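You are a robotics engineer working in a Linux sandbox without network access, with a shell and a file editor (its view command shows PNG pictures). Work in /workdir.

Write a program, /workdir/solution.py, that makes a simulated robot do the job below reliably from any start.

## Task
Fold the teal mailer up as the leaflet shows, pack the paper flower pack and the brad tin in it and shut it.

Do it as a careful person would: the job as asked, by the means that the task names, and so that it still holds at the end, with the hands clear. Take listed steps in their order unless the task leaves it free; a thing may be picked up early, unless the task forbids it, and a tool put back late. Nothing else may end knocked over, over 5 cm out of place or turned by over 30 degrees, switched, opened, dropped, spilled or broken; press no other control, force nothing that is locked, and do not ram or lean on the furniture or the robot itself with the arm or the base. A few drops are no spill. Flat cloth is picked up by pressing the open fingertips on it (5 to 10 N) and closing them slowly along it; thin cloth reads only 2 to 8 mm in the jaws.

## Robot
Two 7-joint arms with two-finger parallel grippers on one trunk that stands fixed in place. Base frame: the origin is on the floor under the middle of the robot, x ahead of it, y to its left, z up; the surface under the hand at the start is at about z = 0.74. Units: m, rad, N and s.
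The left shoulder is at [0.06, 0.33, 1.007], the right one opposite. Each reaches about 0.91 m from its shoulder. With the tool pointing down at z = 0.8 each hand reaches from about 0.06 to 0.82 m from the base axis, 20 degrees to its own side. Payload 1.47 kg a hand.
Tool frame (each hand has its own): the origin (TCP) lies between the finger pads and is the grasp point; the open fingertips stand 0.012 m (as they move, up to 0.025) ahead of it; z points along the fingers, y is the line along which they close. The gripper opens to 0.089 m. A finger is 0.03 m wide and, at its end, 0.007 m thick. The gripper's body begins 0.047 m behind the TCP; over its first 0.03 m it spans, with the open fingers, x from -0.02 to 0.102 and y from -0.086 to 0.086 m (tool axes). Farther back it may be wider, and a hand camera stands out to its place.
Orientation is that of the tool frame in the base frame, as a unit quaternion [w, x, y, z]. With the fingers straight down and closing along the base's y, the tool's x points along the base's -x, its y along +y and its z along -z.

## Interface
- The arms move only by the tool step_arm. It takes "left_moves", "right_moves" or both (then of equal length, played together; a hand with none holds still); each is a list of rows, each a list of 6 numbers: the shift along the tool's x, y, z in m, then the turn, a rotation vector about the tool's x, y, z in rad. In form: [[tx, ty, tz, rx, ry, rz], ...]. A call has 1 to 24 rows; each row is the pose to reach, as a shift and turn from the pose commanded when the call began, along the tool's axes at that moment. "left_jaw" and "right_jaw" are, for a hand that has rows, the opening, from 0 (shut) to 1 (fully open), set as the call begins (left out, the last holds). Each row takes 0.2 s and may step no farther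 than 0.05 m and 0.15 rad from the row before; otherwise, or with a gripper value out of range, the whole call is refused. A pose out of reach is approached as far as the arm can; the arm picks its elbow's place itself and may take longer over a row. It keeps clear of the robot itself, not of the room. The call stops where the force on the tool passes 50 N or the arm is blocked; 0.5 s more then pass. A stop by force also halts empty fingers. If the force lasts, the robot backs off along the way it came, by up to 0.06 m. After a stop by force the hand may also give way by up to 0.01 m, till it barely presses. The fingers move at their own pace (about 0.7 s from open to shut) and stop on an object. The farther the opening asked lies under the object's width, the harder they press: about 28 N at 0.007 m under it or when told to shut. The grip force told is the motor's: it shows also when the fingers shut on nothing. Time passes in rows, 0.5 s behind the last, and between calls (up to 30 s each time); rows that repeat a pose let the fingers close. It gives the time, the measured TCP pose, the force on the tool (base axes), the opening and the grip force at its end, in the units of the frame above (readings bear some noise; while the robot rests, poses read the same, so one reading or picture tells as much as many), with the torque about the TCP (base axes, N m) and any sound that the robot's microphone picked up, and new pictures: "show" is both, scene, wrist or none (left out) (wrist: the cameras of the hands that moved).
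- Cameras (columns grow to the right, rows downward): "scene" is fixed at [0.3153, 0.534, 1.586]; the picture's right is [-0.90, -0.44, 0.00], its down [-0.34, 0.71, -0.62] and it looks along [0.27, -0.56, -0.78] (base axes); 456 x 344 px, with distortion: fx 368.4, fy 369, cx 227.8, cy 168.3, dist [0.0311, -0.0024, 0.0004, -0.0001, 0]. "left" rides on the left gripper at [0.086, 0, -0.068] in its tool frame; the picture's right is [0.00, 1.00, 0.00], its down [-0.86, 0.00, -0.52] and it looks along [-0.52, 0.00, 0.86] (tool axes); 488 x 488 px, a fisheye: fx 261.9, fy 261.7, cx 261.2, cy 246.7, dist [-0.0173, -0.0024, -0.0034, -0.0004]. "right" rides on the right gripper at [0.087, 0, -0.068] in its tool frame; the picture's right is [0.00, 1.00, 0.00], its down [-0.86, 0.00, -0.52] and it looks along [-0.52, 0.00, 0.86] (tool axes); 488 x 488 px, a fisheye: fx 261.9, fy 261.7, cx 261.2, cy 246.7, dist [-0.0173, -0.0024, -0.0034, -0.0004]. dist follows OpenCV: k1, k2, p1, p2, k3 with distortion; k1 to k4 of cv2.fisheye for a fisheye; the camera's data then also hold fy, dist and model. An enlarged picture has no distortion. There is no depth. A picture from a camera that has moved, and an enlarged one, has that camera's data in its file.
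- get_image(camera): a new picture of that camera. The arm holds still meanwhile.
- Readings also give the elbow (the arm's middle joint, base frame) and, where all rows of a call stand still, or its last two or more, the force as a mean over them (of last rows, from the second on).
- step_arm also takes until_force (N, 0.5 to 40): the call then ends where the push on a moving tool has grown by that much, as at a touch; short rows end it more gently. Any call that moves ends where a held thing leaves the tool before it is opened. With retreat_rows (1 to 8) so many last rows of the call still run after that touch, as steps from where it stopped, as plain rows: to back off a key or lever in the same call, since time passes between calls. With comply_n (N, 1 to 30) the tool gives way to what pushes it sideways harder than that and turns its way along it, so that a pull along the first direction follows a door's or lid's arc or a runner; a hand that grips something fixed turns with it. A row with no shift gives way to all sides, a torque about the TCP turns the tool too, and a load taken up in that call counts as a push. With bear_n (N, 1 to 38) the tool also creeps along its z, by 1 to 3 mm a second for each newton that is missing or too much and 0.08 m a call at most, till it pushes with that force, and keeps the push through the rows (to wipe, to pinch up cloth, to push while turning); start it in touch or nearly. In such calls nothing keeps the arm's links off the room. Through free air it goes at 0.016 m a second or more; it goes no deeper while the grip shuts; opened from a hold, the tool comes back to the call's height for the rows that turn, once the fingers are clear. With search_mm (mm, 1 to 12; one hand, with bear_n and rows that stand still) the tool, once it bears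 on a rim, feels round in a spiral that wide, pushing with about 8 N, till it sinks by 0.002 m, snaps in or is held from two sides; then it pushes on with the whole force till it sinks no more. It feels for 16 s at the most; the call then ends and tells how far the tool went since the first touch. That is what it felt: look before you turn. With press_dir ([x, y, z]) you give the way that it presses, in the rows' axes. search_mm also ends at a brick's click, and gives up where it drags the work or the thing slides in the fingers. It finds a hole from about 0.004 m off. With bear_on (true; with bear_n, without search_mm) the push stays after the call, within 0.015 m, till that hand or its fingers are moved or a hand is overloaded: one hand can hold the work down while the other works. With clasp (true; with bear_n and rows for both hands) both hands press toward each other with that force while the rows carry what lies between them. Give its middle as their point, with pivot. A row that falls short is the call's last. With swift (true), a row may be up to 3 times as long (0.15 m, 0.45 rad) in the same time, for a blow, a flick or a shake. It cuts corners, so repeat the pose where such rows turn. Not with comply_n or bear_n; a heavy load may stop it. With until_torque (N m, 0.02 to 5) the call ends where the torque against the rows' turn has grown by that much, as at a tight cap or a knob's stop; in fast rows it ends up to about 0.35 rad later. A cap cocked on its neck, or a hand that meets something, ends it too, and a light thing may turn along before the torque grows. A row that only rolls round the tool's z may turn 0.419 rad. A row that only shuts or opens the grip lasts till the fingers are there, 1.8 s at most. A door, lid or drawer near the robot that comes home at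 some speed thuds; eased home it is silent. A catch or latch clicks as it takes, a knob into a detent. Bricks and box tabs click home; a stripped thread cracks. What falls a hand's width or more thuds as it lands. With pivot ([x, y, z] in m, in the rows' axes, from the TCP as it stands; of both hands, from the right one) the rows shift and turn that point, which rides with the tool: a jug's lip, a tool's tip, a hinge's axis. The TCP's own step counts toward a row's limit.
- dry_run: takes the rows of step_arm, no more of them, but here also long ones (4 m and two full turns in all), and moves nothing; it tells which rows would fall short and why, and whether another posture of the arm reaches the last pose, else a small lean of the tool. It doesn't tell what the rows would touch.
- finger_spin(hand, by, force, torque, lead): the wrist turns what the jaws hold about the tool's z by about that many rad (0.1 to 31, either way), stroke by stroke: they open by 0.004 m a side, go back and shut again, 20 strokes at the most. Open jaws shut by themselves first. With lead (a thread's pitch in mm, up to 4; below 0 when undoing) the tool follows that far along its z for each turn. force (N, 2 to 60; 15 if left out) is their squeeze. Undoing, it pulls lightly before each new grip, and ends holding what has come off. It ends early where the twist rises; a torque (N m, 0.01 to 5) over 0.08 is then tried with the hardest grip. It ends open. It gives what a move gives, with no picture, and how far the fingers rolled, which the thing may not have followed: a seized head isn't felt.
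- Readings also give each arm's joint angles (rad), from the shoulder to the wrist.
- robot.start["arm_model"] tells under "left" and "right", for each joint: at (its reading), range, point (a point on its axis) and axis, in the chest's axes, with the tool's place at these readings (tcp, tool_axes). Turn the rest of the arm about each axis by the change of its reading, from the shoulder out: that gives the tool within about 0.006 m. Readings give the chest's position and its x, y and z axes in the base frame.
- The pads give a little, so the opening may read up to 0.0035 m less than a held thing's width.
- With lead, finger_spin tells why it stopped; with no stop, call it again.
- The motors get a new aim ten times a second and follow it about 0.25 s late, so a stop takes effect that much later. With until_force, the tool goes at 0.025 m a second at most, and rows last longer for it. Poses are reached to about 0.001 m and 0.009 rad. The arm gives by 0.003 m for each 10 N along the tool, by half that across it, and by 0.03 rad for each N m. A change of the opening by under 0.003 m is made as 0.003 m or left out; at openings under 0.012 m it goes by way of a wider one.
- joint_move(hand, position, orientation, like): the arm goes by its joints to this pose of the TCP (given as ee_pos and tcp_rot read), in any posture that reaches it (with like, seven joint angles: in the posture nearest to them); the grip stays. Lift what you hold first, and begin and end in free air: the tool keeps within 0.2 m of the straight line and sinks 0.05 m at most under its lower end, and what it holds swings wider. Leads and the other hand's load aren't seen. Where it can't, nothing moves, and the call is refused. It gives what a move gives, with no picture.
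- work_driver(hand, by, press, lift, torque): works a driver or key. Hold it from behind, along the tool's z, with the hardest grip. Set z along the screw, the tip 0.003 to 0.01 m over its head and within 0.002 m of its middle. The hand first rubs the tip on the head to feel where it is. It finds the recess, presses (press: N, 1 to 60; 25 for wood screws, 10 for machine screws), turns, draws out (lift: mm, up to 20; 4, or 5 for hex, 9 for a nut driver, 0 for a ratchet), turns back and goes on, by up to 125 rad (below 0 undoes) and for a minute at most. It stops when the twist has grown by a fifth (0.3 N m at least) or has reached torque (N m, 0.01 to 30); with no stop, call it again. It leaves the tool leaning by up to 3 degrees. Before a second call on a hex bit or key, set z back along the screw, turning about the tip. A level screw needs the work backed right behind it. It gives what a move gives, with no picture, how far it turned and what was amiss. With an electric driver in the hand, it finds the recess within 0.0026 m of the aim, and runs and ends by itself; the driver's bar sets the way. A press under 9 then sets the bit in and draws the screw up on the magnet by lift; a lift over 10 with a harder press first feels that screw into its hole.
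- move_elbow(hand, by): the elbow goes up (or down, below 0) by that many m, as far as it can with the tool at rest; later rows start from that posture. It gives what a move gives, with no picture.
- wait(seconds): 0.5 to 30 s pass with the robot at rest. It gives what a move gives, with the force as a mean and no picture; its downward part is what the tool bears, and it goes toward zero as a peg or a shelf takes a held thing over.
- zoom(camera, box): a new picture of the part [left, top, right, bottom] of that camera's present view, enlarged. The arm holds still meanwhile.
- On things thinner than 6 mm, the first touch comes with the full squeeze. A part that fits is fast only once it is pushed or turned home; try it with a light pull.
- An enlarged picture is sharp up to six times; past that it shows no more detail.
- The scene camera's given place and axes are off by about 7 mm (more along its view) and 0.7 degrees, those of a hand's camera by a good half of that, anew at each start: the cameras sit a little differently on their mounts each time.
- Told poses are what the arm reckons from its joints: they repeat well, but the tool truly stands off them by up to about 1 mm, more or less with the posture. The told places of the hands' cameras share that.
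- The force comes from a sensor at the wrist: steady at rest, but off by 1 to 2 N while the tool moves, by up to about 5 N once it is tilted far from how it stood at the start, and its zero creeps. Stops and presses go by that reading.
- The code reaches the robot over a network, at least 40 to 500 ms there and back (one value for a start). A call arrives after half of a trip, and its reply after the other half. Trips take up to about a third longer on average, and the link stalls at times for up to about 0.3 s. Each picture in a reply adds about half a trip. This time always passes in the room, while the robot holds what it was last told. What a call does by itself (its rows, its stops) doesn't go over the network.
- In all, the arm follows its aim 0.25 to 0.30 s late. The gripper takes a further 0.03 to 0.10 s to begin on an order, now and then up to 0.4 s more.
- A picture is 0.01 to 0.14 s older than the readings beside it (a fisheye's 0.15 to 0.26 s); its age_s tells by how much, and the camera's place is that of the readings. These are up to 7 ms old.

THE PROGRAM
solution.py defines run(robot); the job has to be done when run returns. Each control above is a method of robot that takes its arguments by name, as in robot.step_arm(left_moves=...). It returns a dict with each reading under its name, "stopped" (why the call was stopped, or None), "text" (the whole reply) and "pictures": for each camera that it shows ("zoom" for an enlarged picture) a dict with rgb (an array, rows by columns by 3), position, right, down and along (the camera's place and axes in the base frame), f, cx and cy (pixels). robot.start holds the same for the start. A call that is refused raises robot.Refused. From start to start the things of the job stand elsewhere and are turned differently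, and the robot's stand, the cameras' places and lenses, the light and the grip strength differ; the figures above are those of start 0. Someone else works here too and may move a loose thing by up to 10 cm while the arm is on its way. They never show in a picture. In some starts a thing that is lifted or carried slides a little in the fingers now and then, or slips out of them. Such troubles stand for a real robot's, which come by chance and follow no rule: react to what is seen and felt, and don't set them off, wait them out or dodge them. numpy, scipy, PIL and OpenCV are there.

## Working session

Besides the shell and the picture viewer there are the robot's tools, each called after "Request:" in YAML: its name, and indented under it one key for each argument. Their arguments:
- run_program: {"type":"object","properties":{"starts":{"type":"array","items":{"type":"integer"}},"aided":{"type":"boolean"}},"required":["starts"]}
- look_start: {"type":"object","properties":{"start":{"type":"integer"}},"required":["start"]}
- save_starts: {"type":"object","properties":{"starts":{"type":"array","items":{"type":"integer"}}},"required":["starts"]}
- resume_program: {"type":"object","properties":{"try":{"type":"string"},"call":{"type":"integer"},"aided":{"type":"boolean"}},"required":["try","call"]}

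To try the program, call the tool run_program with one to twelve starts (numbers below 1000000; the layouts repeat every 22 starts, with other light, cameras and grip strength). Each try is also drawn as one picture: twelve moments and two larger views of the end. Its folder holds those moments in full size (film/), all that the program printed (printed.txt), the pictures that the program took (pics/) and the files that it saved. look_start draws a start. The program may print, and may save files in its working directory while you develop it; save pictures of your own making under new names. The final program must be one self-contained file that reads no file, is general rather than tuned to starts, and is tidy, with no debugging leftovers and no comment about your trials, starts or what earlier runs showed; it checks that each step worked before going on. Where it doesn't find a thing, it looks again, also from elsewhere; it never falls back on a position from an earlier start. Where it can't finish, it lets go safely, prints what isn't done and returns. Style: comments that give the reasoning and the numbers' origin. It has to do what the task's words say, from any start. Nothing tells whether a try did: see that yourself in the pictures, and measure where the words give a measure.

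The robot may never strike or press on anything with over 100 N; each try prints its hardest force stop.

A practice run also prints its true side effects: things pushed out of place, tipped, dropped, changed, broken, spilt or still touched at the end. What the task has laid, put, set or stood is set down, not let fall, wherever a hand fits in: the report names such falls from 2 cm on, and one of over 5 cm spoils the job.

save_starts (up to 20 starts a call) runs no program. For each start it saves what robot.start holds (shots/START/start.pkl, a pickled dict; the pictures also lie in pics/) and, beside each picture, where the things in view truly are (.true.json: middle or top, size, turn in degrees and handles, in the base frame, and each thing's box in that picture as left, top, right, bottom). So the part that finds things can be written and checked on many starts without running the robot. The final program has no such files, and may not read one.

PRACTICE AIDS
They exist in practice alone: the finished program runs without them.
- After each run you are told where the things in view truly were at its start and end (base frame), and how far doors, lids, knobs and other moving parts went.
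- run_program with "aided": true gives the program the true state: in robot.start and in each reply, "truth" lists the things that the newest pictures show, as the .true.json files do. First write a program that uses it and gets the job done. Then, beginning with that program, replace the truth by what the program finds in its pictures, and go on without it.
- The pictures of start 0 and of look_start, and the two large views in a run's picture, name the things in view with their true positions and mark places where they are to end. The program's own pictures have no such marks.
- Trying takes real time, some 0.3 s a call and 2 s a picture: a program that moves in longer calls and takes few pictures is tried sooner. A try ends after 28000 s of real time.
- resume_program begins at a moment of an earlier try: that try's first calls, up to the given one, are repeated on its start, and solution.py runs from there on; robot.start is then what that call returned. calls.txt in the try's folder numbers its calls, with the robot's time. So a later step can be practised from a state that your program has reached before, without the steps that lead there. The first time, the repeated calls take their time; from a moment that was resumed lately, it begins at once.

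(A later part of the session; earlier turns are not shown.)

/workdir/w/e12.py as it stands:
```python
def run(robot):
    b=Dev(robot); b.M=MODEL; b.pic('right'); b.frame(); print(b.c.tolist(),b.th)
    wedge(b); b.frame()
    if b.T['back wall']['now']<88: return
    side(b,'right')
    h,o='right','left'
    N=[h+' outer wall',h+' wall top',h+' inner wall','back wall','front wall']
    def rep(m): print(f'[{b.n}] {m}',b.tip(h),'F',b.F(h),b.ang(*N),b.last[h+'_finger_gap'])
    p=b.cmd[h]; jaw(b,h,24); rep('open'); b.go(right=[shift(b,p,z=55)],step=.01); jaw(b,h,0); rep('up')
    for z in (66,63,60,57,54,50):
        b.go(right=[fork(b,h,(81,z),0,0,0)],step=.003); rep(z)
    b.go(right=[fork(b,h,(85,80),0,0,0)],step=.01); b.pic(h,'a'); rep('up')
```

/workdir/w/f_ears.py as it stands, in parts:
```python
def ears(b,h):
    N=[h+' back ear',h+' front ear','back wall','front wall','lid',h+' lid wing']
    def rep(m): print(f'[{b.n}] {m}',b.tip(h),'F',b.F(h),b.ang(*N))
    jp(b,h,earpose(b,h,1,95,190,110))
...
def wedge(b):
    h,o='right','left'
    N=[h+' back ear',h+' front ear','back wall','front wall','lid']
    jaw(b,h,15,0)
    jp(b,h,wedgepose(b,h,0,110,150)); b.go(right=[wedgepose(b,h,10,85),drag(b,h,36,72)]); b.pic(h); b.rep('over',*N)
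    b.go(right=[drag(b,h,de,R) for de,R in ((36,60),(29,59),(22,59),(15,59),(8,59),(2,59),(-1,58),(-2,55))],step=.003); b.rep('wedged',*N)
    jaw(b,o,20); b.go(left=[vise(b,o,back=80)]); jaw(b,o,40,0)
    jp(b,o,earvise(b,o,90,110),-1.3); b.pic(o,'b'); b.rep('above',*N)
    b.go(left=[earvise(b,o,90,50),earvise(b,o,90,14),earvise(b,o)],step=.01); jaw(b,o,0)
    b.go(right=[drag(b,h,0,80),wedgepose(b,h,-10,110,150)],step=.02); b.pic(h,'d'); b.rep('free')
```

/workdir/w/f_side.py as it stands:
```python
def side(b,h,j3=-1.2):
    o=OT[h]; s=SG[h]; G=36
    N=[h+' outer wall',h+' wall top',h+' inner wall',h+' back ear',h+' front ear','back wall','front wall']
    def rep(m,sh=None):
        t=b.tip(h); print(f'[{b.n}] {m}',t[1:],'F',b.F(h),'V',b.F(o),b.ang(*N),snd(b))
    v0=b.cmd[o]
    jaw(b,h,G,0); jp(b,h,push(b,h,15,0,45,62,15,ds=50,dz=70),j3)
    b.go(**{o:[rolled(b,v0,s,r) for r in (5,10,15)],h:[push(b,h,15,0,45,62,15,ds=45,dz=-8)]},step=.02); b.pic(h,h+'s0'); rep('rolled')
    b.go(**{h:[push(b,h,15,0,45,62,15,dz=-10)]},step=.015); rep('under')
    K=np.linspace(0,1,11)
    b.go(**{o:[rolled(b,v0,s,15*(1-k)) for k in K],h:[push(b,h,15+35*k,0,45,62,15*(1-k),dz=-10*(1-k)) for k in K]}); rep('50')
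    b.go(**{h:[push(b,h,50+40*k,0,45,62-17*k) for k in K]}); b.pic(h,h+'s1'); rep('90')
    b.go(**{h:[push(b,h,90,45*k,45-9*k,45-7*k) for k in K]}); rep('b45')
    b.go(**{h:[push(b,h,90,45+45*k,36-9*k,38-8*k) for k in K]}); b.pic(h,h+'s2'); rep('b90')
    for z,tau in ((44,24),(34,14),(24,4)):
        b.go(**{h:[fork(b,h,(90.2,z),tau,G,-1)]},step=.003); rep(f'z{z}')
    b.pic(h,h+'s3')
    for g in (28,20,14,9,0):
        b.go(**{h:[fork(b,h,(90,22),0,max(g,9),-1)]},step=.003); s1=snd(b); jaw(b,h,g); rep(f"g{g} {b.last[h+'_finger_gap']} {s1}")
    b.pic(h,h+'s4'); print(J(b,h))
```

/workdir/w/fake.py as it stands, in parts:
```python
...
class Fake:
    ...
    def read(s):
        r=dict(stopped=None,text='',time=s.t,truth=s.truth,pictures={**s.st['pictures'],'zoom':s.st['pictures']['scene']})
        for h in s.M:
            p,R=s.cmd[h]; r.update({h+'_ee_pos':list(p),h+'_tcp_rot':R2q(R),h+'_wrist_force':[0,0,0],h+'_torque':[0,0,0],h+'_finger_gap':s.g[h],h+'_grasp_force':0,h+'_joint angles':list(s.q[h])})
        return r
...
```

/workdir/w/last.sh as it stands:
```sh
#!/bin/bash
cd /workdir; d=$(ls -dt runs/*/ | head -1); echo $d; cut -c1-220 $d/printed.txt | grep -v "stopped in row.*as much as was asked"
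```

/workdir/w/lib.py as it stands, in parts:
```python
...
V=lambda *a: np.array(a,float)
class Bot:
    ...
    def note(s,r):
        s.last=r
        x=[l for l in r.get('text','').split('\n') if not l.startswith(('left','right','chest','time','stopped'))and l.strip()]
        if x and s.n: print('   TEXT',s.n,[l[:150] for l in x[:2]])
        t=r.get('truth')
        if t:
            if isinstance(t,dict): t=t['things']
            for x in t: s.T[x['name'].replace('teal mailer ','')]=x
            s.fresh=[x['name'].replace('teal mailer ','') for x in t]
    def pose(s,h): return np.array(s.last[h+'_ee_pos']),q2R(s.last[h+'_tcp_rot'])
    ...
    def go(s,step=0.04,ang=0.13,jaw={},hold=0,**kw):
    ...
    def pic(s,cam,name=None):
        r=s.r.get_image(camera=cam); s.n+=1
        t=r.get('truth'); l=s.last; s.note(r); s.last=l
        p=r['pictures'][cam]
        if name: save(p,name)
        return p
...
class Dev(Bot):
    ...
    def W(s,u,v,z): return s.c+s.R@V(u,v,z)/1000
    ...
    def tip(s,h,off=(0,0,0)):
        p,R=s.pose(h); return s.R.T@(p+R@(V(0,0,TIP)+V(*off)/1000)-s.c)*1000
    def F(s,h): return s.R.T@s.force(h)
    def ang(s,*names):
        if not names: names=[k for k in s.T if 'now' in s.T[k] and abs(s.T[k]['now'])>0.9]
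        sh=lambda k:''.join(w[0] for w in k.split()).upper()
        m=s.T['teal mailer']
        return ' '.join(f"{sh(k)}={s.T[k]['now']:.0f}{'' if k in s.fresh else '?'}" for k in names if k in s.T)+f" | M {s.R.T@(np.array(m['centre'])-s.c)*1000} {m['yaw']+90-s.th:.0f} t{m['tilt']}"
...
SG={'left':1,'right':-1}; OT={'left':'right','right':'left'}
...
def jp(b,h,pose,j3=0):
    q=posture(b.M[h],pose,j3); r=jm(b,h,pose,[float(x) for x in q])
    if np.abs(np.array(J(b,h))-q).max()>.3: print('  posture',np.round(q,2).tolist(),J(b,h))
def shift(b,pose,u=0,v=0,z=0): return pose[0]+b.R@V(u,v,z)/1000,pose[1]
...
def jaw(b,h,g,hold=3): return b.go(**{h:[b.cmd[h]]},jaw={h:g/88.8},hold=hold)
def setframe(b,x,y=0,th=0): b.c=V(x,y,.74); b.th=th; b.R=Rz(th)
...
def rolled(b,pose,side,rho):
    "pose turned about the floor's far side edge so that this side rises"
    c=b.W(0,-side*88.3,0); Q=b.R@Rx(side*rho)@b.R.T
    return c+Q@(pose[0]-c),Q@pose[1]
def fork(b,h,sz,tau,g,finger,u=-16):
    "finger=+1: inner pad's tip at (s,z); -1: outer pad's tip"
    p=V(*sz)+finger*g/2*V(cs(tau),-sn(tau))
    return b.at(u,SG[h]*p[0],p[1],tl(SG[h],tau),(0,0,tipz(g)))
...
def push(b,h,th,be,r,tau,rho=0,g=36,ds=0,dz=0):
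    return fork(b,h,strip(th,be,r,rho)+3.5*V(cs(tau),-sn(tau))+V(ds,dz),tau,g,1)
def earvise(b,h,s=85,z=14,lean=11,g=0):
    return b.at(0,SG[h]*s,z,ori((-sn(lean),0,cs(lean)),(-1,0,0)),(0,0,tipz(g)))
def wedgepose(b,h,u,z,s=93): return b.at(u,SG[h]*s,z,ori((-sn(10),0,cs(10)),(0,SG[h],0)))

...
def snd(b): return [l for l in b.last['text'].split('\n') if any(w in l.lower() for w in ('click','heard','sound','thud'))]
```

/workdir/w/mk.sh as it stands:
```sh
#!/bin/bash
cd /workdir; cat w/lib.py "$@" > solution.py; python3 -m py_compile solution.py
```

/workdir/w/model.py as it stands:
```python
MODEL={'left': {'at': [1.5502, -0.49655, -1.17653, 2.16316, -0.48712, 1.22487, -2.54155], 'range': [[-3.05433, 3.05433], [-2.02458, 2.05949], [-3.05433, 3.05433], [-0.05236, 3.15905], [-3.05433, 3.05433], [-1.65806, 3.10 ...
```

Request:
resume_program:
  try: "023_start13"
  call: 97
  aided: true

```text
start 13: the program ran to its end; ended at 213 s after 15 calls; force stops 0; side effects: none; picture: runs/025_start13/film.png
truly, at the start (base frame, m): teal mailer middle [0.536, -0.007, 0.741], turned -84.0 degrees; paper flower pack middle [0.558, 0.322, 0.749], turned 82.0 degrees; teal mailer inside top [0.54, -0.007, 0.743], turned -84.0 degrees; brad tin middle [0.56, -0.358, 0.749], turned 81.0 degrees; teal mailer left inner wall middle [0.516, 0.178, 0.741], turned to 0.0 degrees (shut 90.0, open 0.0); teal mailer left wall top middle [0.519, 0.145, 0.741], turned to 0.0 degrees (shut 90.0, open 0.0); teal mailer right inner wall middle [0.556, -0.192, 0.741], turned to 0.0 degrees (shut 90.0, open 0.0); teal mailer right wall top middle [0.552, -0.159, 0.741], turned to 0.0 degrees (shut 90.0, open 0.0); teal mailer left outer wall middle [0.523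, 0.111, 0.741], turned to -0.0 degrees (shut 90.0, open 0.0); teal mailer right front ear middle [0.465, -0.124, 0.741], turned to -0.0 degrees (shut 90.0, open 0.0); teal mailer left front ear middle [0.442, 0.092, 0.741], turned to -0.0 degrees (shut 90.0, open 0.0); teal mailer right outer wall middle [0.549, -0.125, 0.741], turned to -0.0 degrees (shut 90.0, open 0.0); teal mailer left back ear middle [0.606, 0.11, 0.741], turned to 0.0 degrees (shut 90.0, open 0.0); teal mailer right back ear middle [0.63, -0.106, 0.741], turned to 0.0 degrees (shut 90.0, open 0.0); teal mailer front wall middle [0.453, -0.016, 0.741], turned to 0.0 degrees (shut 90.0, open 0.0); teal mailer left lid wing middle [0.691, 0.11, 0.741], turned to 0.0 degrees (shut 90.0, open 0.0)
truly, at the end (base frame, m): teal mailer middle [0.461, -0.076, 0.741], turned -20.0 degrees; paper flower pack middle [0.558, 0.322, 0.749], turned 82.0 degrees; teal mailer inside top [0.462, -0.073, 0.743], turned -20.0 degrees; brad tin middle [0.56, -0.358, 0.749], turned 81.0 degrees; teal mailer right front ear middle [0.519, -0.155, 0.779], turned to 97.3 degrees (shut 90.0, open 0.0); teal mailer back wall middle [0.482, -0.02, 0.771], turned to 77.2 degrees (shut 90.0, open 0.0); teal mailer front wall middle [0.435, -0.144, 0.765], turned to 51.8 degrees (shut 90.0, open 0.0); teal mailer lid middle [0.488, -0.004, 0.852], turned to 1.3 degrees (shut 90.0, open 0.0); teal mailer left lid wing middle [0.396, 0.035, 0.851], turned to -11.7 degrees (shut 90.0, open 0.0); teal mailer left back ear middle [0.396, -0.013, 0.775], turned to 94.1 degrees (shut 90.0, open 0.0); teal mailer right back ear middle [0.551, -0.071, 0.775], turned to 94.8 degrees (shut 90.0, open 0.0); teal mailer right lid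 wing middle [0.581, -0.039, 0.852], turned to 0.0 degrees (shut 90.0, open 0.0); teal mailer left front ear middle [0.365, -0.097, 0.779], turned to 96.0 degrees (shut 90.0, open 0.0); teal mailer right outer wall middle [0.572, -0.118, 0.742], turned to 0.3 degrees (shut 90.0, open 0.0); teal mailer tuck flap middle [0.493, 0.011, 0.929], turned to 0.3 degrees (shut 90.0, open 0.0); teal mailer right wall top middle [0.604, -0.13, 0.742], turned to 0.0 degrees (shut 90.0, open 0.0)
truly, parts that move: teal mailer left inner wall turns from 90 (shut) to 0 (open) degrees: 0 at the start, 0 to 0 on the way, -0 at the end; teal mailer left wall top turns from 90 (shut) to 0 (open) degrees: 0 at the start, 0 to 0 on the way, -0 at the end; teal mailer right inner wall turns from 90 (shut) to 0 (open) degrees: 0 at the start, 0 to 0 on the way, -0 at the end; teal mailer right wall top turns from 90 (shut) to 0 (open) degrees: 0 at the start, 0 to 0 on the way, 0 at the end; teal mailer left outer wall turns from 90 (shut) to 0 (open) degrees: -0 at the start, -0 to 0.4 on the way, -0 at the end; teal mailer right front ear turns from 90 (shut) to 0 (open) degrees: -0 at the start, -1.3 to 172 on the way, 97.3 at the end; teal mailer left front ear turns from 90 (shut) to 0 (open) degrees: -0 at the start, -0 to 172 on the way, 96 at the end; teal mailer right outer wall turns from 90 (shut) to 0 (open) degrees: -0 at the start, -0 to 0.3 on the way, 0.3 at the end
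   TEXT 1 ['taken']
[0.495, 0.003, 0.74] 0.0
   TEXT 5 ['taken']
[5] over: L[-53.9  46.1  36.5] F[-0.2  0.3  0.9] R[ 40.6 -85.9  69.6] F[ 0.8 -0.9  0.3] RBE=95 RFE=97 BW=60 FW=89 L=-0 | M [0. 0. 2.] 0 t1
   off right 7.8 ["right joints allow a turn about the tool's z of: [1.745, -5.934]"]
[6] wedged: L[-53.7  45.8  35.5] F[ 2.1 -1.1 -2.6] R[  7.7 -84.   48.7] F[-1.3 -1.1 12. ] RBE=97 RFE=98 BW=93 FW=90 L=-0 | M [0. 0. 2.] 0 t0
   TEXT 11 ['taken']
[11] above: L[ -0.   90.1 109.5] F[ 0.1  0.1 -0.2] R[  6.6 -86.1  41.5] F[ 0.3  0.  -0.1] RBE=95 RFE=97 BW=77 FW=52 L=1 | M [-34. -79.   1.] 70 t0
   TEXT 15 ['taken']
[15] free: L[ 0.3 85.3 13.5] F[0.1 0.1 0. ] R[ -10.1 -150.4  109.6] F[ 0.3  0.  -0.7] LFE=96 FW=52 LBE=94 BW=77 RFE=97 RBE=95 LLW=-12 L=1 | M [-34. -79.   1.] 70 t0
```

```bash
cd /workdir
python3 - <<'E'
s=open('/workdir/w/lib.py').read()
s=s.replace("'time','stopped'))","'time','stopped','taken'))")
s+='''
def go2(b,h,pose,j3=0,g=None,park=(-50,250,210)):
    "change posture at a parking place, then go straight to the pose"
    P=b.W(park[0],SG[h]*park[1],park[2]); p,R=b.cmd[h]
    b.go(**{h:[(V(p[0],p[1],max(p[2],P[2]-.03)),R),(P,R)]},step=.048,**({} if g is None else dict(jaw={h:g/88.8})))
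    jp(b,h,(P,pose[1]),j3); b.go(**{h:[(V(pose[0][0],pose[0][1],max(pose[0][2],P[2]-.05)),pose[1]),pose]},step=.045)
'''
open('/workdir/w/lib.py','w').write(s)
s=open('/workdir/w/f_ears.py').read()
s=s.replace("jaw(b,o,40,0)\n    jp(b,o,earvise(b,o,90,110),-1.3)","go2(b,o,earvise(b,o,90,110),-1.3,40)")
s=s.replace("    jaw(b,h,15,0)\n    jp(b,h,wedgepose(b,h,0,110,150))","    go2(b,h,wedgepose(b,h,0,110,150),0,15)")
open('/workdir/w/f_ears.py','w').write(s)
s=open('/workdir/w/f_side.py').read()
s=s.replace("jaw(b,h,G,0); jp(b,h,push(b,h,15,0,45,62,15,ds=50,dz=70),j3)","go2(b,h,push(b,h,15,0,45,62,15,ds=50,dz=70),j3,G)")
open('/workdir/w/f_side.py','w').write(s)
E
sh w/mk.sh w/model.py w/f_side.py w/f_ears.py w/e12.py
```

```text
(no output)
```

Request:
resume_program:
  try: "023_start13"
  call: 97
  aided: true

```text
start 13: the program ran to its end; ended at 270 s after 55 calls; force stops 0; side effects: mailer left front ear is still touched; mailer left back ear is still touched; picture: runs/026_start13/film.png
truly, at the start (base frame, m): teal mailer middle [0.536, -0.007, 0.741], turned -84.0 degrees; paper flower pack middle [0.558, 0.322, 0.749], turned 82.0 degrees; teal mailer inside top [0.54, -0.007, 0.743], turned -84.0 degrees; brad tin middle [0.56, -0.358, 0.749], turned 81.0 degrees; teal mailer left inner wall middle [0.516, 0.178, 0.741], turned to 0.0 degrees (shut 90.0, open 0.0); teal mailer left wall top middle [0.519, 0.145, 0.741], turned to 0.0 degrees (shut 90.0, open 0.0); teal mailer right inner wall middle [0.556, -0.192, 0.741], turned to 0.0 degrees (shut 90.0, open 0.0); teal mailer right wall top middle [0.552, -0.159, 0.741], turned to 0.0 degrees (shut 90.0, open 0.0); teal mailer left outer wall middle [0.523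, 0.111, 0.741], turned to -0.0 degrees (shut 90.0, open 0.0); teal mailer right front ear middle [0.465, -0.124, 0.741], turned to -0.0 degrees (shut 90.0, open 0.0); teal mailer left front ear middle [0.442, 0.092, 0.741], turned to -0.0 degrees (shut 90.0, open 0.0); teal mailer right outer wall middle [0.549, -0.125, 0.741], turned to -0.0 degrees (shut 90.0, open 0.0); teal mailer left back ear middle [0.606, 0.11, 0.741], turned to 0.0 degrees (shut 90.0, open 0.0); teal mailer right back ear middle [0.63, -0.106, 0.741], turned to 0.0 degrees (shut 90.0, open 0.0); teal mailer front wall middle [0.453, -0.016, 0.741], turned to 0.0 degrees (shut 90.0, open 0.0); teal mailer left lid wing middle [0.691, 0.11, 0.741], turned to 0.0 degrees (shut 90.0, open 0.0)
truly, at the end (base frame, m): teal mailer middle [0.497, 0.003, 0.742], turned -90.0 degrees; paper flower pack middle [0.558, 0.322, 0.749], turned 82.0 degrees; teal mailer inside top [0.501, 0.003, 0.743], turned -90.0 degrees; brad tin middle [0.56, -0.358, 0.749], turned 81.0 degrees; teal mailer left front ear middle [0.463, 0.088, 0.774], turned to 89.7 degrees (shut 90.0, open 0.0); teal mailer left back ear middle [0.533, 0.088, 0.775], turned to 89.7 degrees (shut 90.0, open 0.0); teal mailer right inner wall middle [0.497, -0.097, 0.807], turned to 71.5 degrees (shut 90.0, open 0.0); teal mailer left outer wall middle [0.497, 0.122, 0.742], turned to 0.7 degrees (shut 90.0, open 0.0); teal mailer right wall top middle [0.497, -0.124, 0.792], turned to 35.5 degrees (shut 90.0, open 0.0); teal mailer right front ear middle [0.462, -0.081, 0.774], turned to 91.5 degrees (shut 90.0, open 0.0); teal mailer left wall top middle [0.497, 0.156, 0.743], turned to 0.3 degrees (shut 90.0, open 0.0); teal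 mailer right outer wall middle [0.497, -0.105, 0.765], turned to 50.6 degrees (shut 90.0, open 0.0); teal mailer right back ear middle [0.533, -0.083, 0.775], turned to 87.0 degrees (shut 90.0, open 0.0); teal mailer right lid wing middle [0.571, -0.097, 0.853], turned to 0.0 degrees (shut 90.0, open 0.0); teal mailer front wall middle [0.439, 0.003, 0.771], turned to 81.4 degrees (shut 90.0, open 0.0); teal mailer left inner wall middle [0.498, 0.189, 0.743], turned to 0.1 degrees (shut 90.0, open 0.0)
truly, parts that move: teal mailer left inner wall turns from 90 (shut) to 0 (open) degrees: 0 at the start, 0 to 0.1 on the way, 0.1 at the end; teal mailer left wall top turns from 90 (shut) to 0 (open) degrees: 0 at the start, 0 to 0.3 on the way, 0.3 at the end; teal mailer right inner wall turns from 90 (shut) to 0 (open) degrees: 0 at the start, 0 to 121.9 on the way, 71.5 at the end; teal mailer right wall top turns from 90 (shut) to 0 (open) degrees: 0 at the start, 0 to 70.2 on the way, 35.5 at the end; teal mailer left outer wall turns from 90 (shut) to 0 (open) degrees: -0 at the start, -0 to 13.9 on the way, 0.7 at the end; teal mailer right front ear turns from 90 (shut) to 0 (open) degrees: -0 at the start, -0 to 106.7 on the way, 91.5 at the end; teal mailer left front ear turns from 90 (shut) to 0 (open) degrees: -0 at the start, -0 to 96.4 on the way, 89.7 at the end; teal mailer right outer wall turns from 90 (shut) to 0 (open) degrees: -0 at the start, -0.2 to 92.7 on the way, 50.6 at the end
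  1.2  3.2] ROW=90 RWT=65 RIW=12 RBE=95 RFE=97 BW=78? FW=81 | M [2. 1. 1.] 0 t0 []
[30] z44 [-74.   52.2] F [-1.3 -0.5  3.4] V [0.4 0.8 2.6] ROW=90 RWT=70 RIW=34 RBE=97 RFE=97 BW=78? FW=81 | M [2. 1. 1.] 0 t0 []
[31] z34 [-71.7  39.5] F [0.  0.2 3.3] V [0.6 0.7 2.1] ROW=92 RWT=66 RIW=63 RBE=99 RFE=98 BW=78 FW=81 | M [2. 1. 1.] 0 t0 []
[32] z24 [-72.1  25.1] F [-0.5  1.   1.4] V [0.  0.2 2.8] ROW=90 RWT=62 RIW=84 RBE=94 RFE=95 BW=78 FW=81 | M [2. 0. 1.] 0 t0 []
[35] g28 0.0293 [] [-76.   23.1] F [ 0.3 -0.7  0.2] V [-0.1 -0.5  2.5] ROW=89 RWT=60 RIW=94 RBE=89 RFE=90 BW=78 FW=81 | M [ 2. -1.  2.] 0 t0 []
[37] g20 0.0211 [] [-80.2  22.7] F [0.4 0.3 0.1] V [-0.4 -1.2  2.7] ROW=89 RWT=57 RIW=107 RBE=89 RFE=89 BW=78 FW=81 | M [ 2. -1.  2.] 0 t0 []
[39] g14 0.0173 [] [-82.6  22.7] F [0.1 2.6 0. ] V [ 0.7 -1.9  2.2] ROW=90 RWT=55 RIW=113 RBE=89 RFE=89 BW=78 FW=81 | M [ 2. -2.  2.] 0 t0 []
[41] g9 0.0108 [] [-85.2  22.7] F [0.1 1.  0.1] V [ 0.6 -1.2  0.6] ROW=90 RWT=55 RIW=122 RBE=90 RFE=90 BW=79 FW=81 | M [ 2. -1.  2.] 0 t0 []
[43] g0 0.0092 [] [-85.4  22.7] F [0.2 0.8 0. ] V [ 0.6 -0.7  0.7] ROW=90 RWT=58 RIW=122 RBE=90 RFE=90 BW=79 FW=81 | M [ 2. -1.  2.] 0 t1 []
[1.63, 0.78, -1.18, 2.1, 0.94, 0.94, 3.04]
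[45] open [-15.6 -85.1  23.1] F [1.  0.9 1.2] ROW=90 RWT=50 RIW=117 BW=79 FW=81 | M [ 2. -1.  2.] 0 t1 0.0244
[47] up [-15.9 -85.7  78.1] F [0.2 0.  0.1] ROW=51 RWT=36 RIW=72 BW=79? FW=81 | M [2. 0. 2.] 0 t1 0.0
[48] 66 [-15.4 -80.7  67.4] F [ 0.7 -0.1  2.3] ROW=52 RWT=38 RIW=79 BW=79? FW=81 | M [2. 0. 2.] 0 t0 0.0
[49] 63 [-14.9 -80.   66.6] F [-1.5  1.   7.9] ROW=52 RWT=38 RIW=79 BW=79? FW=81 | M [1. 0. 2.] 0 t0 0.0
   off right 6.6 ["right joints allow a turn about the tool's z of: [0.0, -6.283]"]
[50] 60 [-14.9 -79.6  66.3] F [-2.3  1.  12.5] ROW=53 RWT=38 RIW=79 BW=79? FW=81 | M [1. 0. 2.] 0 t0 0.0
   off right 9.4 ["right joints allow a turn about the tool's z of: [0.0, -6.283]"]
[51] 57 [-15.  -78.1  65.9] F [-4.8  1.7 18.4] ROW=54 RWT=38 RIW=79 BW=79? FW=81 | M [2. 0. 2.] 0 t0 0.0
   off right 12.1 ["right joints allow a turn about the tool's z of: [0.0, -6.283]"]
[52] 54 [-15.  -77.8  65.7] F [-6.7  2.3 24.7] ROW=55 RWT=37 RIW=81 BW=79? FW=81 | M [2. 0. 2.] 0 t0 0.0
   off right 15.9 ["right joints allow a turn about the tool's z of: [0.0, -6.283]"]
[53] 50 [-14.7 -76.6  65.3] F [-9.   2.7 30.9] ROW=56 RWT=35 RIW=82 BW=79? FW=81 | M [2. 0. 2.] 0 t0 0.0
[55] up [-16.1 -85.   79.8] F [0.6 0.1 0.1] ROW=51 RWT=36 RIW=72 BW=79? FW=81 | M [2. 0. 2.] 0 t0 0.0
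```

```bash
cd /workdir; sh w/last.sh | grep -v "off right\|off left" | head -12 | cut -c1-200;  sed -n 98,120p runs/026_start13/calls.txt | tr '\n' ';'
```

```text
runs/026_start13/
[0.495, 0.003, 0.74] 0.0
[6] over: L[-53.9  46.   36.8] F[ 0.1 -0.3  1. ] R[ 39.5 -85.7  69.3] F[ 0.3  0.2 -0.4] RBE=95 RFE=97 BW=60 FW=89 L=-0 | M [0. 0. 2.] 0 t1
[7] wedged: L[-53.7  45.9  35.7] F[ 1.9 -1.1 -2.2] R[  7.9 -83.8  48.6] F[-1.4 -0.9 11.7] RBE=98 RFE=99 BW=93 FW=90 L=-0 | M [0. 0. 2.] 0 t0
[13] above: L[ -0.   90.2 109.7] F[0.  0.2 0. ] R[  8.4 -83.3  48.5] F[-0.9  0.2 10.4] RBE=99 RFE=100 BW=93 FW=90 L=1 | M [0. 0. 1.] 0 t0
[17] free: L[ 0.3 85.5 13.9] F[ 0.2  0.3 -0.1] R[  -9.8 -150.1  109.9] F[ 0.6  0.1 -0.2] LFE=90 FW=90 LBE=90 BW=92 RFE=97 RBE=95 L=1 | M [0. 0. 2.] 0 t0
[22] rolled [-247.5   44.1] F [ 0.1 -0.2 -0.2] V [0.1 0.8 0.8] ROW=-0 RWT=-0 RIW=-0 RBE=95? RFE=97? BW=77 FW=81 | M [ 1.  2. 23.] -1 t14 []
[23] under [-207.7   43.5] F [ 0.  -8.2  1.9] V [-0.1  5.5  3.6] ROW=1 RWT=-0 RIW=-0 RBE=95? RFE=97? BW=77 FW=81 | M [ 2.  8. 22.] -1 t14 []
[24] 50 [-174.9   65.8] F [ 1.2 -2.2  1.3] V [0.  2.7 0.8] ROW=39 RWT=11 RIW=10 RBE=95? RFE=97 BW=78 FW=81 | M [1. 2. 2.] -1 t0 []
[26] 90 [-108.3   99.2] F [ 0.  -1.   0.3] V [0.4 1.5 3.5] ROW=83 RWT=7 RIW=6 RBE=95 RFE=97 BW=78 FW=81 | M [2. 1. 2.] 0 t0 []
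[27] b45 [-80.5  85.2] F [ 0.8 -0.9  2.3] V [-1.2  1.2  4.6] ROW=93 RWT=19 RIW=13 RBE=102 RFE=107 BW=78? FW=81 | M [2. 1. 1.] 0 t0 []
[29] b90 [-73.8  62.5] F [0.3 0.4 2.7] V [-1.4  1.2  3.2] ROW=90 RWT=65 RIW=12 RBE=95 RFE=97 BW=78? FW=81 | M [2. 1. 1.] 0 t0 []
98 181.2 s get_image;99 182.5 s step_arm;100 188.1 s joint_move;101 189.7 s step_arm;102 191.1 s step_arm;103 191.3 s get_image;104 196.7 s step_arm;105 198.3 s step_arm;106 199.4 s step_arm;107 201.9 s step_arm;108 206.5 s joint_move;109 208.9 s step_arm;110 209.1 s get_image;111 212.3 s step_arm;112 214.1 s step_arm;113 216.2 s step_arm;114 216.4 s get_image;115 218.3 s step_arm;116 220.4 s joint_move;117 221.7 s step_arm;118 223.1 s step_arm;119 223.3 s get_image;120 225.0 s step_arm;
```

```bash
cd /workdir; cat > w/e13.py <<'E'
def run(robot):
    b=Dev(robot); b.M=MODEL; b.pic('right'); setframe(b,.495,.003)
    h,o='right','left'; s=-1
    N=['back wall','front wall','left back ear','left front ear']
    def rep(m): print(f'[{b.n}] {m} t={b.last["time"]}',b.tip(o),'V',b.F(o),b.ang(*N),b.last[o+'_finger_gap'],b.last[o+'_grasp_force'],np.round(b.last[o+'_torque'],2).tolist())
    v0=b.cmd[o]; rep('start')
    go2(b,h,push(b,h,15,0,45,62,15,ds=50,dz=70),-1.2,36); b.pic(o); rep('parked')
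    for k in range(3):
        for r in (3,6,9,12,15,8,0):
            b.go(left=[rolled(b,v0,s,r)]); rep(r)
E
sh w/mk.sh w/model.py w/e13.py
```

```text
(no output)
```

Request:
resume_program:
  try: "026_start13"
  call: 114
  aided: true

```text
start 13: the program ran to its end; ended at 245 s after 26 calls; force stops 0; side effects: mailer left front ear is still touched; mailer left back ear is still touched; picture: runs/027_start13/film.png
truly, at the start (base frame, m): teal mailer middle [0.536, -0.007, 0.741], turned -84.0 degrees; paper flower pack middle [0.558, 0.322, 0.749], turned 82.0 degrees; teal mailer inside top [0.54, -0.007, 0.743], turned -84.0 degrees; brad tin middle [0.56, -0.358, 0.749], turned 81.0 degrees; teal mailer left inner wall middle [0.516, 0.178, 0.741], turned to 0.0 degrees (shut 90.0, open 0.0); teal mailer left wall top middle [0.519, 0.145, 0.741], turned to 0.0 degrees (shut 90.0, open 0.0); teal mailer right inner wall middle [0.556, -0.192, 0.741], turned to 0.0 degrees (shut 90.0, open 0.0); teal mailer right wall top middle [0.552, -0.159, 0.741], turned to 0.0 degrees (shut 90.0, open 0.0); teal mailer left outer wall middle [0.523, 0.111, 0.741], turned to -0.0 degrees (shut 90.0, open 0.0); teal mailer right front ear middle [0.465, -0.124, 0.741], turned to -0.0 degrees (shut 90.0, open 0.0); teal mailer left front ear middle [0.442, 0.092, 0.741], turned to -0.0 degrees (shut 90.0, open 0.0); teal mailer right outer wall middle [0.549, -0.125, 0.741], turned to -0.0 degrees (shut 90.0, open 0.0); teal mailer left back ear middle [0.606, 0.11, 0.741], turned to 0.0 degrees (shut 90.0, open 0.0); teal mailer right back ear middle [0.63, -0.106, 0.741], turned to 0.0 degrees (shut 90.0, open 0.0); teal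 mailer front wall middle [0.453, -0.016, 0.741], turned to 0.0 degrees (shut 90.0, open 0.0); teal mailer left lid wing middle [0.691, 0.11, 0.741], turned to 0.0 degrees (shut 90.0, open 0.0)
truly, at the end (base frame, m): teal mailer middle [0.494, 0.003, 0.742], turned -90.0 degrees; paper flower pack middle [0.558, 0.322, 0.749], turned 82.0 degrees; brad tin middle [0.56, -0.358, 0.749], turned 81.0 degrees; teal mailer left front ear middle [0.464, 0.088, 0.771], turned to 89.9 degrees (shut 90.0, open 0.0); teal mailer left back ear middle [0.523, 0.088, 0.77], turned to 89.9 degrees (shut 90.0, open 0.0); teal mailer left outer wall middle [0.494, 0.122, 0.742], turned to 0.9 degrees (shut 90.0, open 0.0); teal mailer left wall top middle [0.494, 0.156, 0.742], turned to 0.3 degrees (shut 90.0, open 0.0); teal mailer left lid wing middle [0.542, 0.102, 0.855], turned to 0.1 degrees (shut 90.0, open 0.0); teal mailer front wall middle [0.441, 0.003, 0.772], turned to 89.8 degrees (shut 90.0, open 0.0); teal mailer back wall middle [0.547, 0.003, 0.772], turned to 92.4 degrees (shut 90.0, open 0.0); teal mailer left inner wall middle [0.494, 0.189, 0.743], turned to 0.2 degrees (shut 90.0, open 0.0); teal mailer lid middle [0.542, 0.003, 0.854], turned to 1.0 degrees (shut 90.0, open 0.0); teal mailer right inner wall middle [0.494, -0.183, 0.742], turned to -0.0 degrees (shut 90.0, open 0.0); teal mailer right front ear middle [0.464, -0.079, 0.771], turned to 97.1 degrees (shut 90.0, open 0.0); teal mailer right back ear middle [0.523, -0.08, 0.77], turned to 94.6 degrees (shut 90.0, open 0.0); teal mailer right wall top middle [0.494, -0.15, 0.742], turned to -0.0 degrees (shut 90.0, open 0.0)
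truly, parts that move: teal mailer left inner wall turns from 90 (shut) to 0 (open) degrees: 0 at the start, 0 to 0.2 on the way, 0.2 at the end; teal mailer left wall top turns from 90 (shut) to 0 (open) degrees: 0 at the start, 0 to 0.3 on the way, 0.3 at the end; teal mailer right inner wall turns from 90 (shut) to 0 (open) degrees: 0 at the start, 0 to 0 on the way, -0 at the end; teal mailer right wall top turns from 90 (shut) to 0 (open) degrees: 0 at the start, 0 to 0 on the way, -0 at the end; teal mailer left outer wall turns from 90 (shut) to 0 (open) degrees: -0 at the start, -0 to 14.7 on the way, 0.9 at the end; teal mailer right front ear turns from 90 (shut) to 0 (open) degrees: -0 at the start, -0 to 100 on the way, 97.1 at the end; teal mailer left front ear turns from 90 (shut) to 0 (open) degrees: -0 at the start, -0 to 96.4 on the way, 89.9 at the end; teal mailer right outer wall turns from 90 (shut) to 0 (open) degrees: -0 at the start, -0 to 0.3 on the way, 0.2 at the end
9 25.4 [0.04, 0.01, -0.01]
[8] 9 t=226.1 [-0.4 87.9 14.6] V [ 0.5 -0.1  0.1] BW=92 FW=90 LBE=90 LFE=90 | M [-1.  2. 14.] 0 t8 0.0029 25.2 [0.06, 0.05, -0.01]
[9] 12 t=227.0 [-0.3 87.9 14.8] V [0.5 0.5 0.5] BW=92 FW=90 LBE=90 LFE=90 | M [-1.  2. 19.] 0 t12 0.0029 25.0 [0.09, 0.1, -0.04]
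[10] 15 t=228.0 [ 0.2 88.6 14.9] V [ 0.2 -0.7  0.9] BW=92 FW=90 LBE=90 LFE=90 | M [ 0.  3. 24.] 0 t14 0.0032 25.0 [0.12, 0.09, 0.02]
[11] 8 t=229.6 [-0.2 86.8 14.5] V [0.  0.3 0.5] BW=92 FW=90 LBE=90 LFE=90 | M [-1.  1. 13.] 0 t8 0.0032 24.8 [0.08, 0.06, 0.0]
[12] 0 t=230.9 [-0.1 84.2 14.3] V [0.3 0.  0. ] BW=92 FW=90 LBE=90 LFE=90 | M [-1. -1.  2.] 0 t0 0.0029 25.1 [-0.05, 0.04, -0.01]
[13] 3 t=232.5 [-0.5 85.4 14.4] V [ 0.3 -0.4  0.1] BW=92 FW=90 LBE=90 LFE=90 | M [-1.  0.  5.] 0 t3 0.0029 25.1 [0.05, 0.09, 0.02]
[14] 6 t=233.4 [ 0.  86.7 14.6] V [0.4 0.4 0.1] BW=92 FW=90 LBE=90 LFE=90 | M [ 0.  1. 10.] 0 t6 0.0029 25.2 [0.07, 0.07, -0.03]
[15] 9 t=234.3 [ 0.1 87.5 14.9] V [ 0.  -0.2  0.7] BW=92 FW=90 LBE=90 LFE=90 | M [ 0.  1. 15.] 0 t8 0.0029 25.1 [0.09, 0.0, 0.0]
[16] 12 t=235.2 [ 0.3 88.1 14.6] V [1.1 0.5 3.1] BW=92 FW=90 LBE=90 LFE=90 | M [ 0.  2. 19.] 0 t12 0.0029 25.2 [0.07, 0.21, -0.06]
[17] 15 t=236.0 [ 0.3 88.8 14.8] V [0.1 1.1 2.9] BW=92 FW=90 LBE=90 LFE=90 | M [-1.  3. 24.] 0 t15 0.0032 25.1 [0.18, -0.02, 0.01]
[18] 8 t=237.1 [-0.1 86.9 14.4] V [0.4 0.4 2.5] BW=92 FW=90 LBE=90 LFE=90 | M [-1.  1. 14.] 0 t8 0.0032 25.0 [0.06, 0.03, -0.03]
[19] 0 t=238.2 [-0.1 85.1 14.6] V [-1.1 -0.2  3.5] BW=92 FW=90 LBE=90 LFE=90 | M [0. 0. 2.] 0 t0 0.0029 24.9 [-0.05, -0.1, -0.04]
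[20] 3 t=239.1 [ 0.4 86.4 14.5] V [1.  0.3 1.8] BW=92 FW=90 LBE=90 LFE=90 | M [0. 0. 6.] 0 t3 0.0029 25.4 [0.07, 0.01, 0.0]
[21] 6 t=239.9 [ 0.5 87.5 14.6] V [0.6 1.6 3.8] BW=92 FW=90 LBE=90 LFE=90 | M [ 0.  2. 10.] 0 t6 0.0029 25.5 [0.15, -0.01, 0.01]
[22] 9 t=240.8 [ 0.2 88.  14.7] V [0.7 0.1 3.2] BW=92 FW=90 LBE=90 LFE=90 | M [ 0.  2. 15.] 0 t9 0.0029 25.3 [0.06, 0.08, -0.02]
[23] 12 t=241.7 [-0.2 88.3 14.8] V [-1.1  0.7  4.4] BW=92 FW=90 LBE=90 LFE=90 | M [-1.  2. 19.] 0 t12 0.0029 25.4 [0.13, -0.11, 0.07]
[24] 15 t=242.6 [-0.4 88.8 14.8] V [0.5 0.1 3.2] BW=92 FW=90 LBE=90 LFE=90 | M [-1.  3. 24.] 0 t15 0.0032 25.2 [0.13, 0.05, -0.05]
[25] 8 t=243.5 [-0.5 87.8 14.8] V [-0.4  0.5  2.4] BW=92 FW=90 LBE=90 LFE=90 | M [-1.  1. 14.] 0 t8 0.0032 25.2 [0.11, -0.11, 0.02]
[26] 0 t=244.5 [ 0.1 85.1 14.6] V [-0.5  0.   2.5] BW=92 FW=90 LBE=90 LFE=90 | M [-1.  0.  2.] 0 t0 0.0029 25.1 [-0.01, -0.06, -0.02]
```

```bash
cd /workdir; cat > w/e13.py <<'E'
def run(robot):
    b=Dev(robot); b.M=MODEL; b.pic('right'); setframe(b,.495,.003)
    h,o='right','left'; s=-1
    N=['back wall','front wall','left back ear','left front ear']
    def rep(m): print(f'[{b.n}] {m} t={b.last["time"]}',b.tip(o),'V',b.F(o),b.tip(h),b.F(h),b.ang(*N),b.last[o+'_finger_gap'])
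    v0=b.cmd[o]; rep('start')
    for k in range(4):
        b.go(**{o:[rolled(b,v0,s,r) for r in (5,10,15)],h:[push(b,h,15,0,45,62,15,ds=45,dz=-8)]},step=.02); rep('up')
        b.go(**{o:[rolled(b,v0,s,r) for r in (10,5,0)],h:[push(b,h,15,0,45,62,15,ds=50,dz=70)]},step=.02); rep('down')
E
sh w/mk.sh w/model.py w/e13.py
```

```text
(no output)
```

Request:
resume_program:
  try: "026_start13"
  call: 117
  aided: true

```text
start 13: the program ran to its end; ended at 234 s after 9 calls; force stops 0; side effects: mailer left front ear is still touched; mailer left back ear is still touched; picture: runs/028_start13/film.png
truly, at the start (base frame, m): teal mailer middle [0.536, -0.007, 0.741], turned -84.0 degrees; paper flower pack middle [0.558, 0.322, 0.749], turned 82.0 degrees; teal mailer inside top [0.54, -0.007, 0.743], turned -84.0 degrees; brad tin middle [0.56, -0.358, 0.749], turned 81.0 degrees; teal mailer left inner wall middle [0.516, 0.178, 0.741], turned to 0.0 degrees (shut 90.0, open 0.0); teal mailer left wall top middle [0.519, 0.145, 0.741], turned to 0.0 degrees (shut 90.0, open 0.0); teal mailer right inner wall middle [0.556, -0.192, 0.741], turned to 0.0 degrees (shut 90.0, open 0.0); teal mailer right wall top middle [0.552, -0.159, 0.741], turned to 0.0 degrees (shut 90.0, open 0.0); teal mailer left outer wall middle [0.523, 0.111, 0.741], turned to -0.0 degrees (shut 90.0, open 0.0); teal mailer right front ear middle [0.465, -0.124, 0.741], turned to -0.0 degrees (shut 90.0, open 0.0); teal mailer left front ear middle [0.442, 0.092, 0.741], turned to -0.0 degrees (shut 90.0, open 0.0); teal mailer right outer wall middle [0.549, -0.125, 0.741], turned to -0.0 degrees (shut 90.0, open 0.0); teal mailer left back ear middle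 [0.606, 0.11, 0.741], turned to 0.0 degrees (shut 90.0, open 0.0); teal mailer right back ear middle [0.63, -0.106, 0.741], turned to 0.0 degrees (shut 90.0, open 0.0); teal mailer front wall middle [0.453, -0.016, 0.741], turned to 0.0 degrees (shut 90.0, open 0.0); teal mailer left lid wing middle [0.691, 0.11, 0.741], turned to 0.0 degrees (shut 90.0, open 0.0)
truly, at the end (base frame, m): teal mailer middle [0.495, 0.003, 0.742], turned -90.0 degrees; paper flower pack middle [0.558, 0.322, 0.749], turned 82.0 degrees; brad tin middle [0.56, -0.358, 0.749], turned 81.0 degrees; teal mailer left front ear middle [0.464, 0.088, 0.771], turned to 90.0 degrees (shut 90.0, open 0.0); teal mailer left back ear middle [0.523, 0.088, 0.77], turned to 90.0 degrees (shut 90.0, open 0.0); teal mailer left outer wall middle [0.494, 0.122, 0.742], turned to 0.8 degrees (shut 90.0, open 0.0); teal mailer left wall top middle [0.494, 0.156, 0.742], turned to 0.5 degrees (shut 90.0, open 0.0); teal mailer left lid wing middle [0.542, 0.103, 0.855], turned to 0.1 degrees (shut 90.0, open 0.0); teal mailer front wall middle [0.441, 0.003, 0.772], turned to 89.9 degrees (shut 90.0, open 0.0); teal mailer back wall middle [0.547, 0.004, 0.772], turned to 92.5 degrees (shut 90.0, open 0.0); teal mailer left inner wall middle [0.494, 0.19, 0.743], turned to 0.2 degrees (shut 90.0, open 0.0); teal mailer lid middle [0.542, 0.004, 0.854], turned to 1.0 degrees (shut 90.0, open 0.0); teal mailer right inner wall middle [0.495, -0.183, 0.742], turned to -0.0 degrees (shut 90.0, open 0.0); teal mailer right front ear middle [0.465, -0.079, 0.771], turned to 97.1 degrees (shut 90.0, open 0.0); teal mailer right back ear middle [0.524, -0.079, 0.77], turned to 94.6 degrees (shut 90.0, open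 0.0); teal mailer right wall top middle [0.495, -0.149, 0.742], turned to -0.0 degrees (shut 90.0, open 0.0)
truly, parts that move: teal mailer left inner wall turns from 90 (shut) to 0 (open) degrees: 0 at the start, 0 to 0.2 on the way, 0.2 at the end; teal mailer left wall top turns from 90 (shut) to 0 (open) degrees: 0 at the start, 0 to 0.5 on the way, 0.5 at the end; teal mailer right inner wall turns from 90 (shut) to 0 (open) degrees: 0 at the start, 0 to 0 on the way, -0 at the end; teal mailer right wall top turns from 90 (shut) to 0 (open) degrees: 0 at the start, 0 to 0 on the way, -0 at the end; teal mailer left outer wall turns from 90 (shut) to 0 (open) degrees: -0 at the start, -0 to 14.5 on the way, 0.8 at the end; teal mailer right front ear turns from 90 (shut) to 0 (open) degrees: -0 at the start, -0 to 97.2 on the way, 97.1 at the end; teal mailer left front ear turns from 90 (shut) to 0 (open) degrees: -0 at the start, -0 to 90 on the way, 90 at the end; teal mailer right outer wall turns from 90 (shut) to 0 (open) degrees: -0 at the start, -0 to 0.2 on the way, 0.2 at the end
[1] start t=221.7 [-0.1 85.3 14.1] V [0.2 0.1 0.2] [ -15.3 -252.8  122.6] [ 0.3  0.2 -0.2] BW=92 FW=90 LBE=90 LFE=90 | M [0. 0. 2.] 0 t0 0.0029
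[2] up t=223.4 [-0.  88.9 15.1] V [-0.1 -0.2  0.9] [ -16.3 -247.3   44.1] [ 0.3 -0.1 -0.4] BW=92 FW=90 LBE=90 LFE=90 | M [-1.  3. 24.] 0 t14 0.0032
[3] down t=224.9 [-0.1 85.8 14.3] V [-1.2  0.7  2.1] [ -16.3 -252.1  122.2] [0.2 0.  0.2] BW=92 FW=90 LBE=90 LFE=90 | M [-1.  0.  2.] 0 t0 0.0029
[4] up t=226.5 [-0.3 88.2 14.8] V [-1.1 -0.3  3. ] [ -16.9 -247.1   43.8] [0.5 0.2 0. ] BW=92 FW=90 LBE=90 LFE=90 | M [-1.  3. 24.] 0 t15 0.0032
[5] down t=228.0 [-0.3 85.6 14.7] V [0.6 0.1 2. ] [ -16.6 -252.   122. ] [ 0.2  0.1 -0.2] BW=92 FW=90 LBE=90 LFE=90 | M [-1.  0.  2.] 0 t0 0.0032
[6] up t=229.5 [ 0.5 88.8 14.9] V [ 0.4 -0.5  2.4] [ -16.6 -247.6   44.4] [ 0.5 -0.2 -0.2] BW=92 FW=90 LBE=90 LFE=90 | M [-1.  3. 23.] 0 t14 0.0032
[7] down t=230.9 [-0.1 85.4 14.7] V [-0.9  0.2  3.2] [ -16.9 -251.6  122.4] [0.1 0.2 0.1] BW=92 FW=90 LBE=90 LFE=90 | M [0. 0. 2.] 0 t0 0.0029
[8] up t=232.4 [ 0.3 89.1 15.1] V [0.4 0.  2.7] [ -16.7 -246.8   44.4] [ 0.2  0.  -0.3] BW=92 FW=90 LBE=90 LFE=90 | M [-1.  3. 23.] 0 t14 0.0032
[9] down t=233.9 [ 0.3 85.6 15. ] V [-0.3  0.5  3.3] [ -17.5 -251.6  121.7] [ 0.5  0.5 -0.2] BW=92 FW=90 LBE=90 LFE=90 | M [0. 0. 2.] 0 t0 0.0029
```

```bash
cd /workdir
cat > w/e14.py <<'E'
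def press(b,h):
    N=[h+' outer wall',h+' wall top',h+' inner wall','back wall','front wall']
    def rep(m): print(f'[{b.n}] {m}',b.tip(h),'F',b.F(h),b.ang(*N),b.last[h+'_finger_gap'])
    p=b.cmd[h]; jaw(b,h,24); rep('open'); b.go(**{h:[shift(b,p,z=55)]},step=.01); jaw(b,h,0); rep('up')
    for z in (66,62,58,52):
        b.go(**{h:[fork(b,h,(81,z),0,0,0)]},step=.003); rep(z)
    b.go(**{h:[fork(b,h,(85,80),0,0,0)]},step=.01); b.pic(h,h+'a'); rep('up')
def run(robot):
    b=Dev(robot); b.M=MODEL; b.pic('right'); setframe(b,.495,.003)
    side(b,'right',None); press(b,'right')
E
python3 - <<'E'
s=open('/workdir/w/f_side.py').read()
s=s.replace("    go2(b,h,push","    if j3 is not None: go2(b,h,push").replace("dz=-8)]","dz=-14)]").replace("dz=-10)]","dz=-14)]").replace("dz=-10*(1-k)","dz=-14*(1-k)")
s=s.replace("b.ang(*N),snd(b))","b.ang(*N))").replace(" s1=snd(b);","").replace(" {s1}","")
open('/workdir/w/f_side.py','w').write(s)
E
sh w/mk.sh w/model.py w/f_side.py w/e14.py
```

```text
(no output)
```

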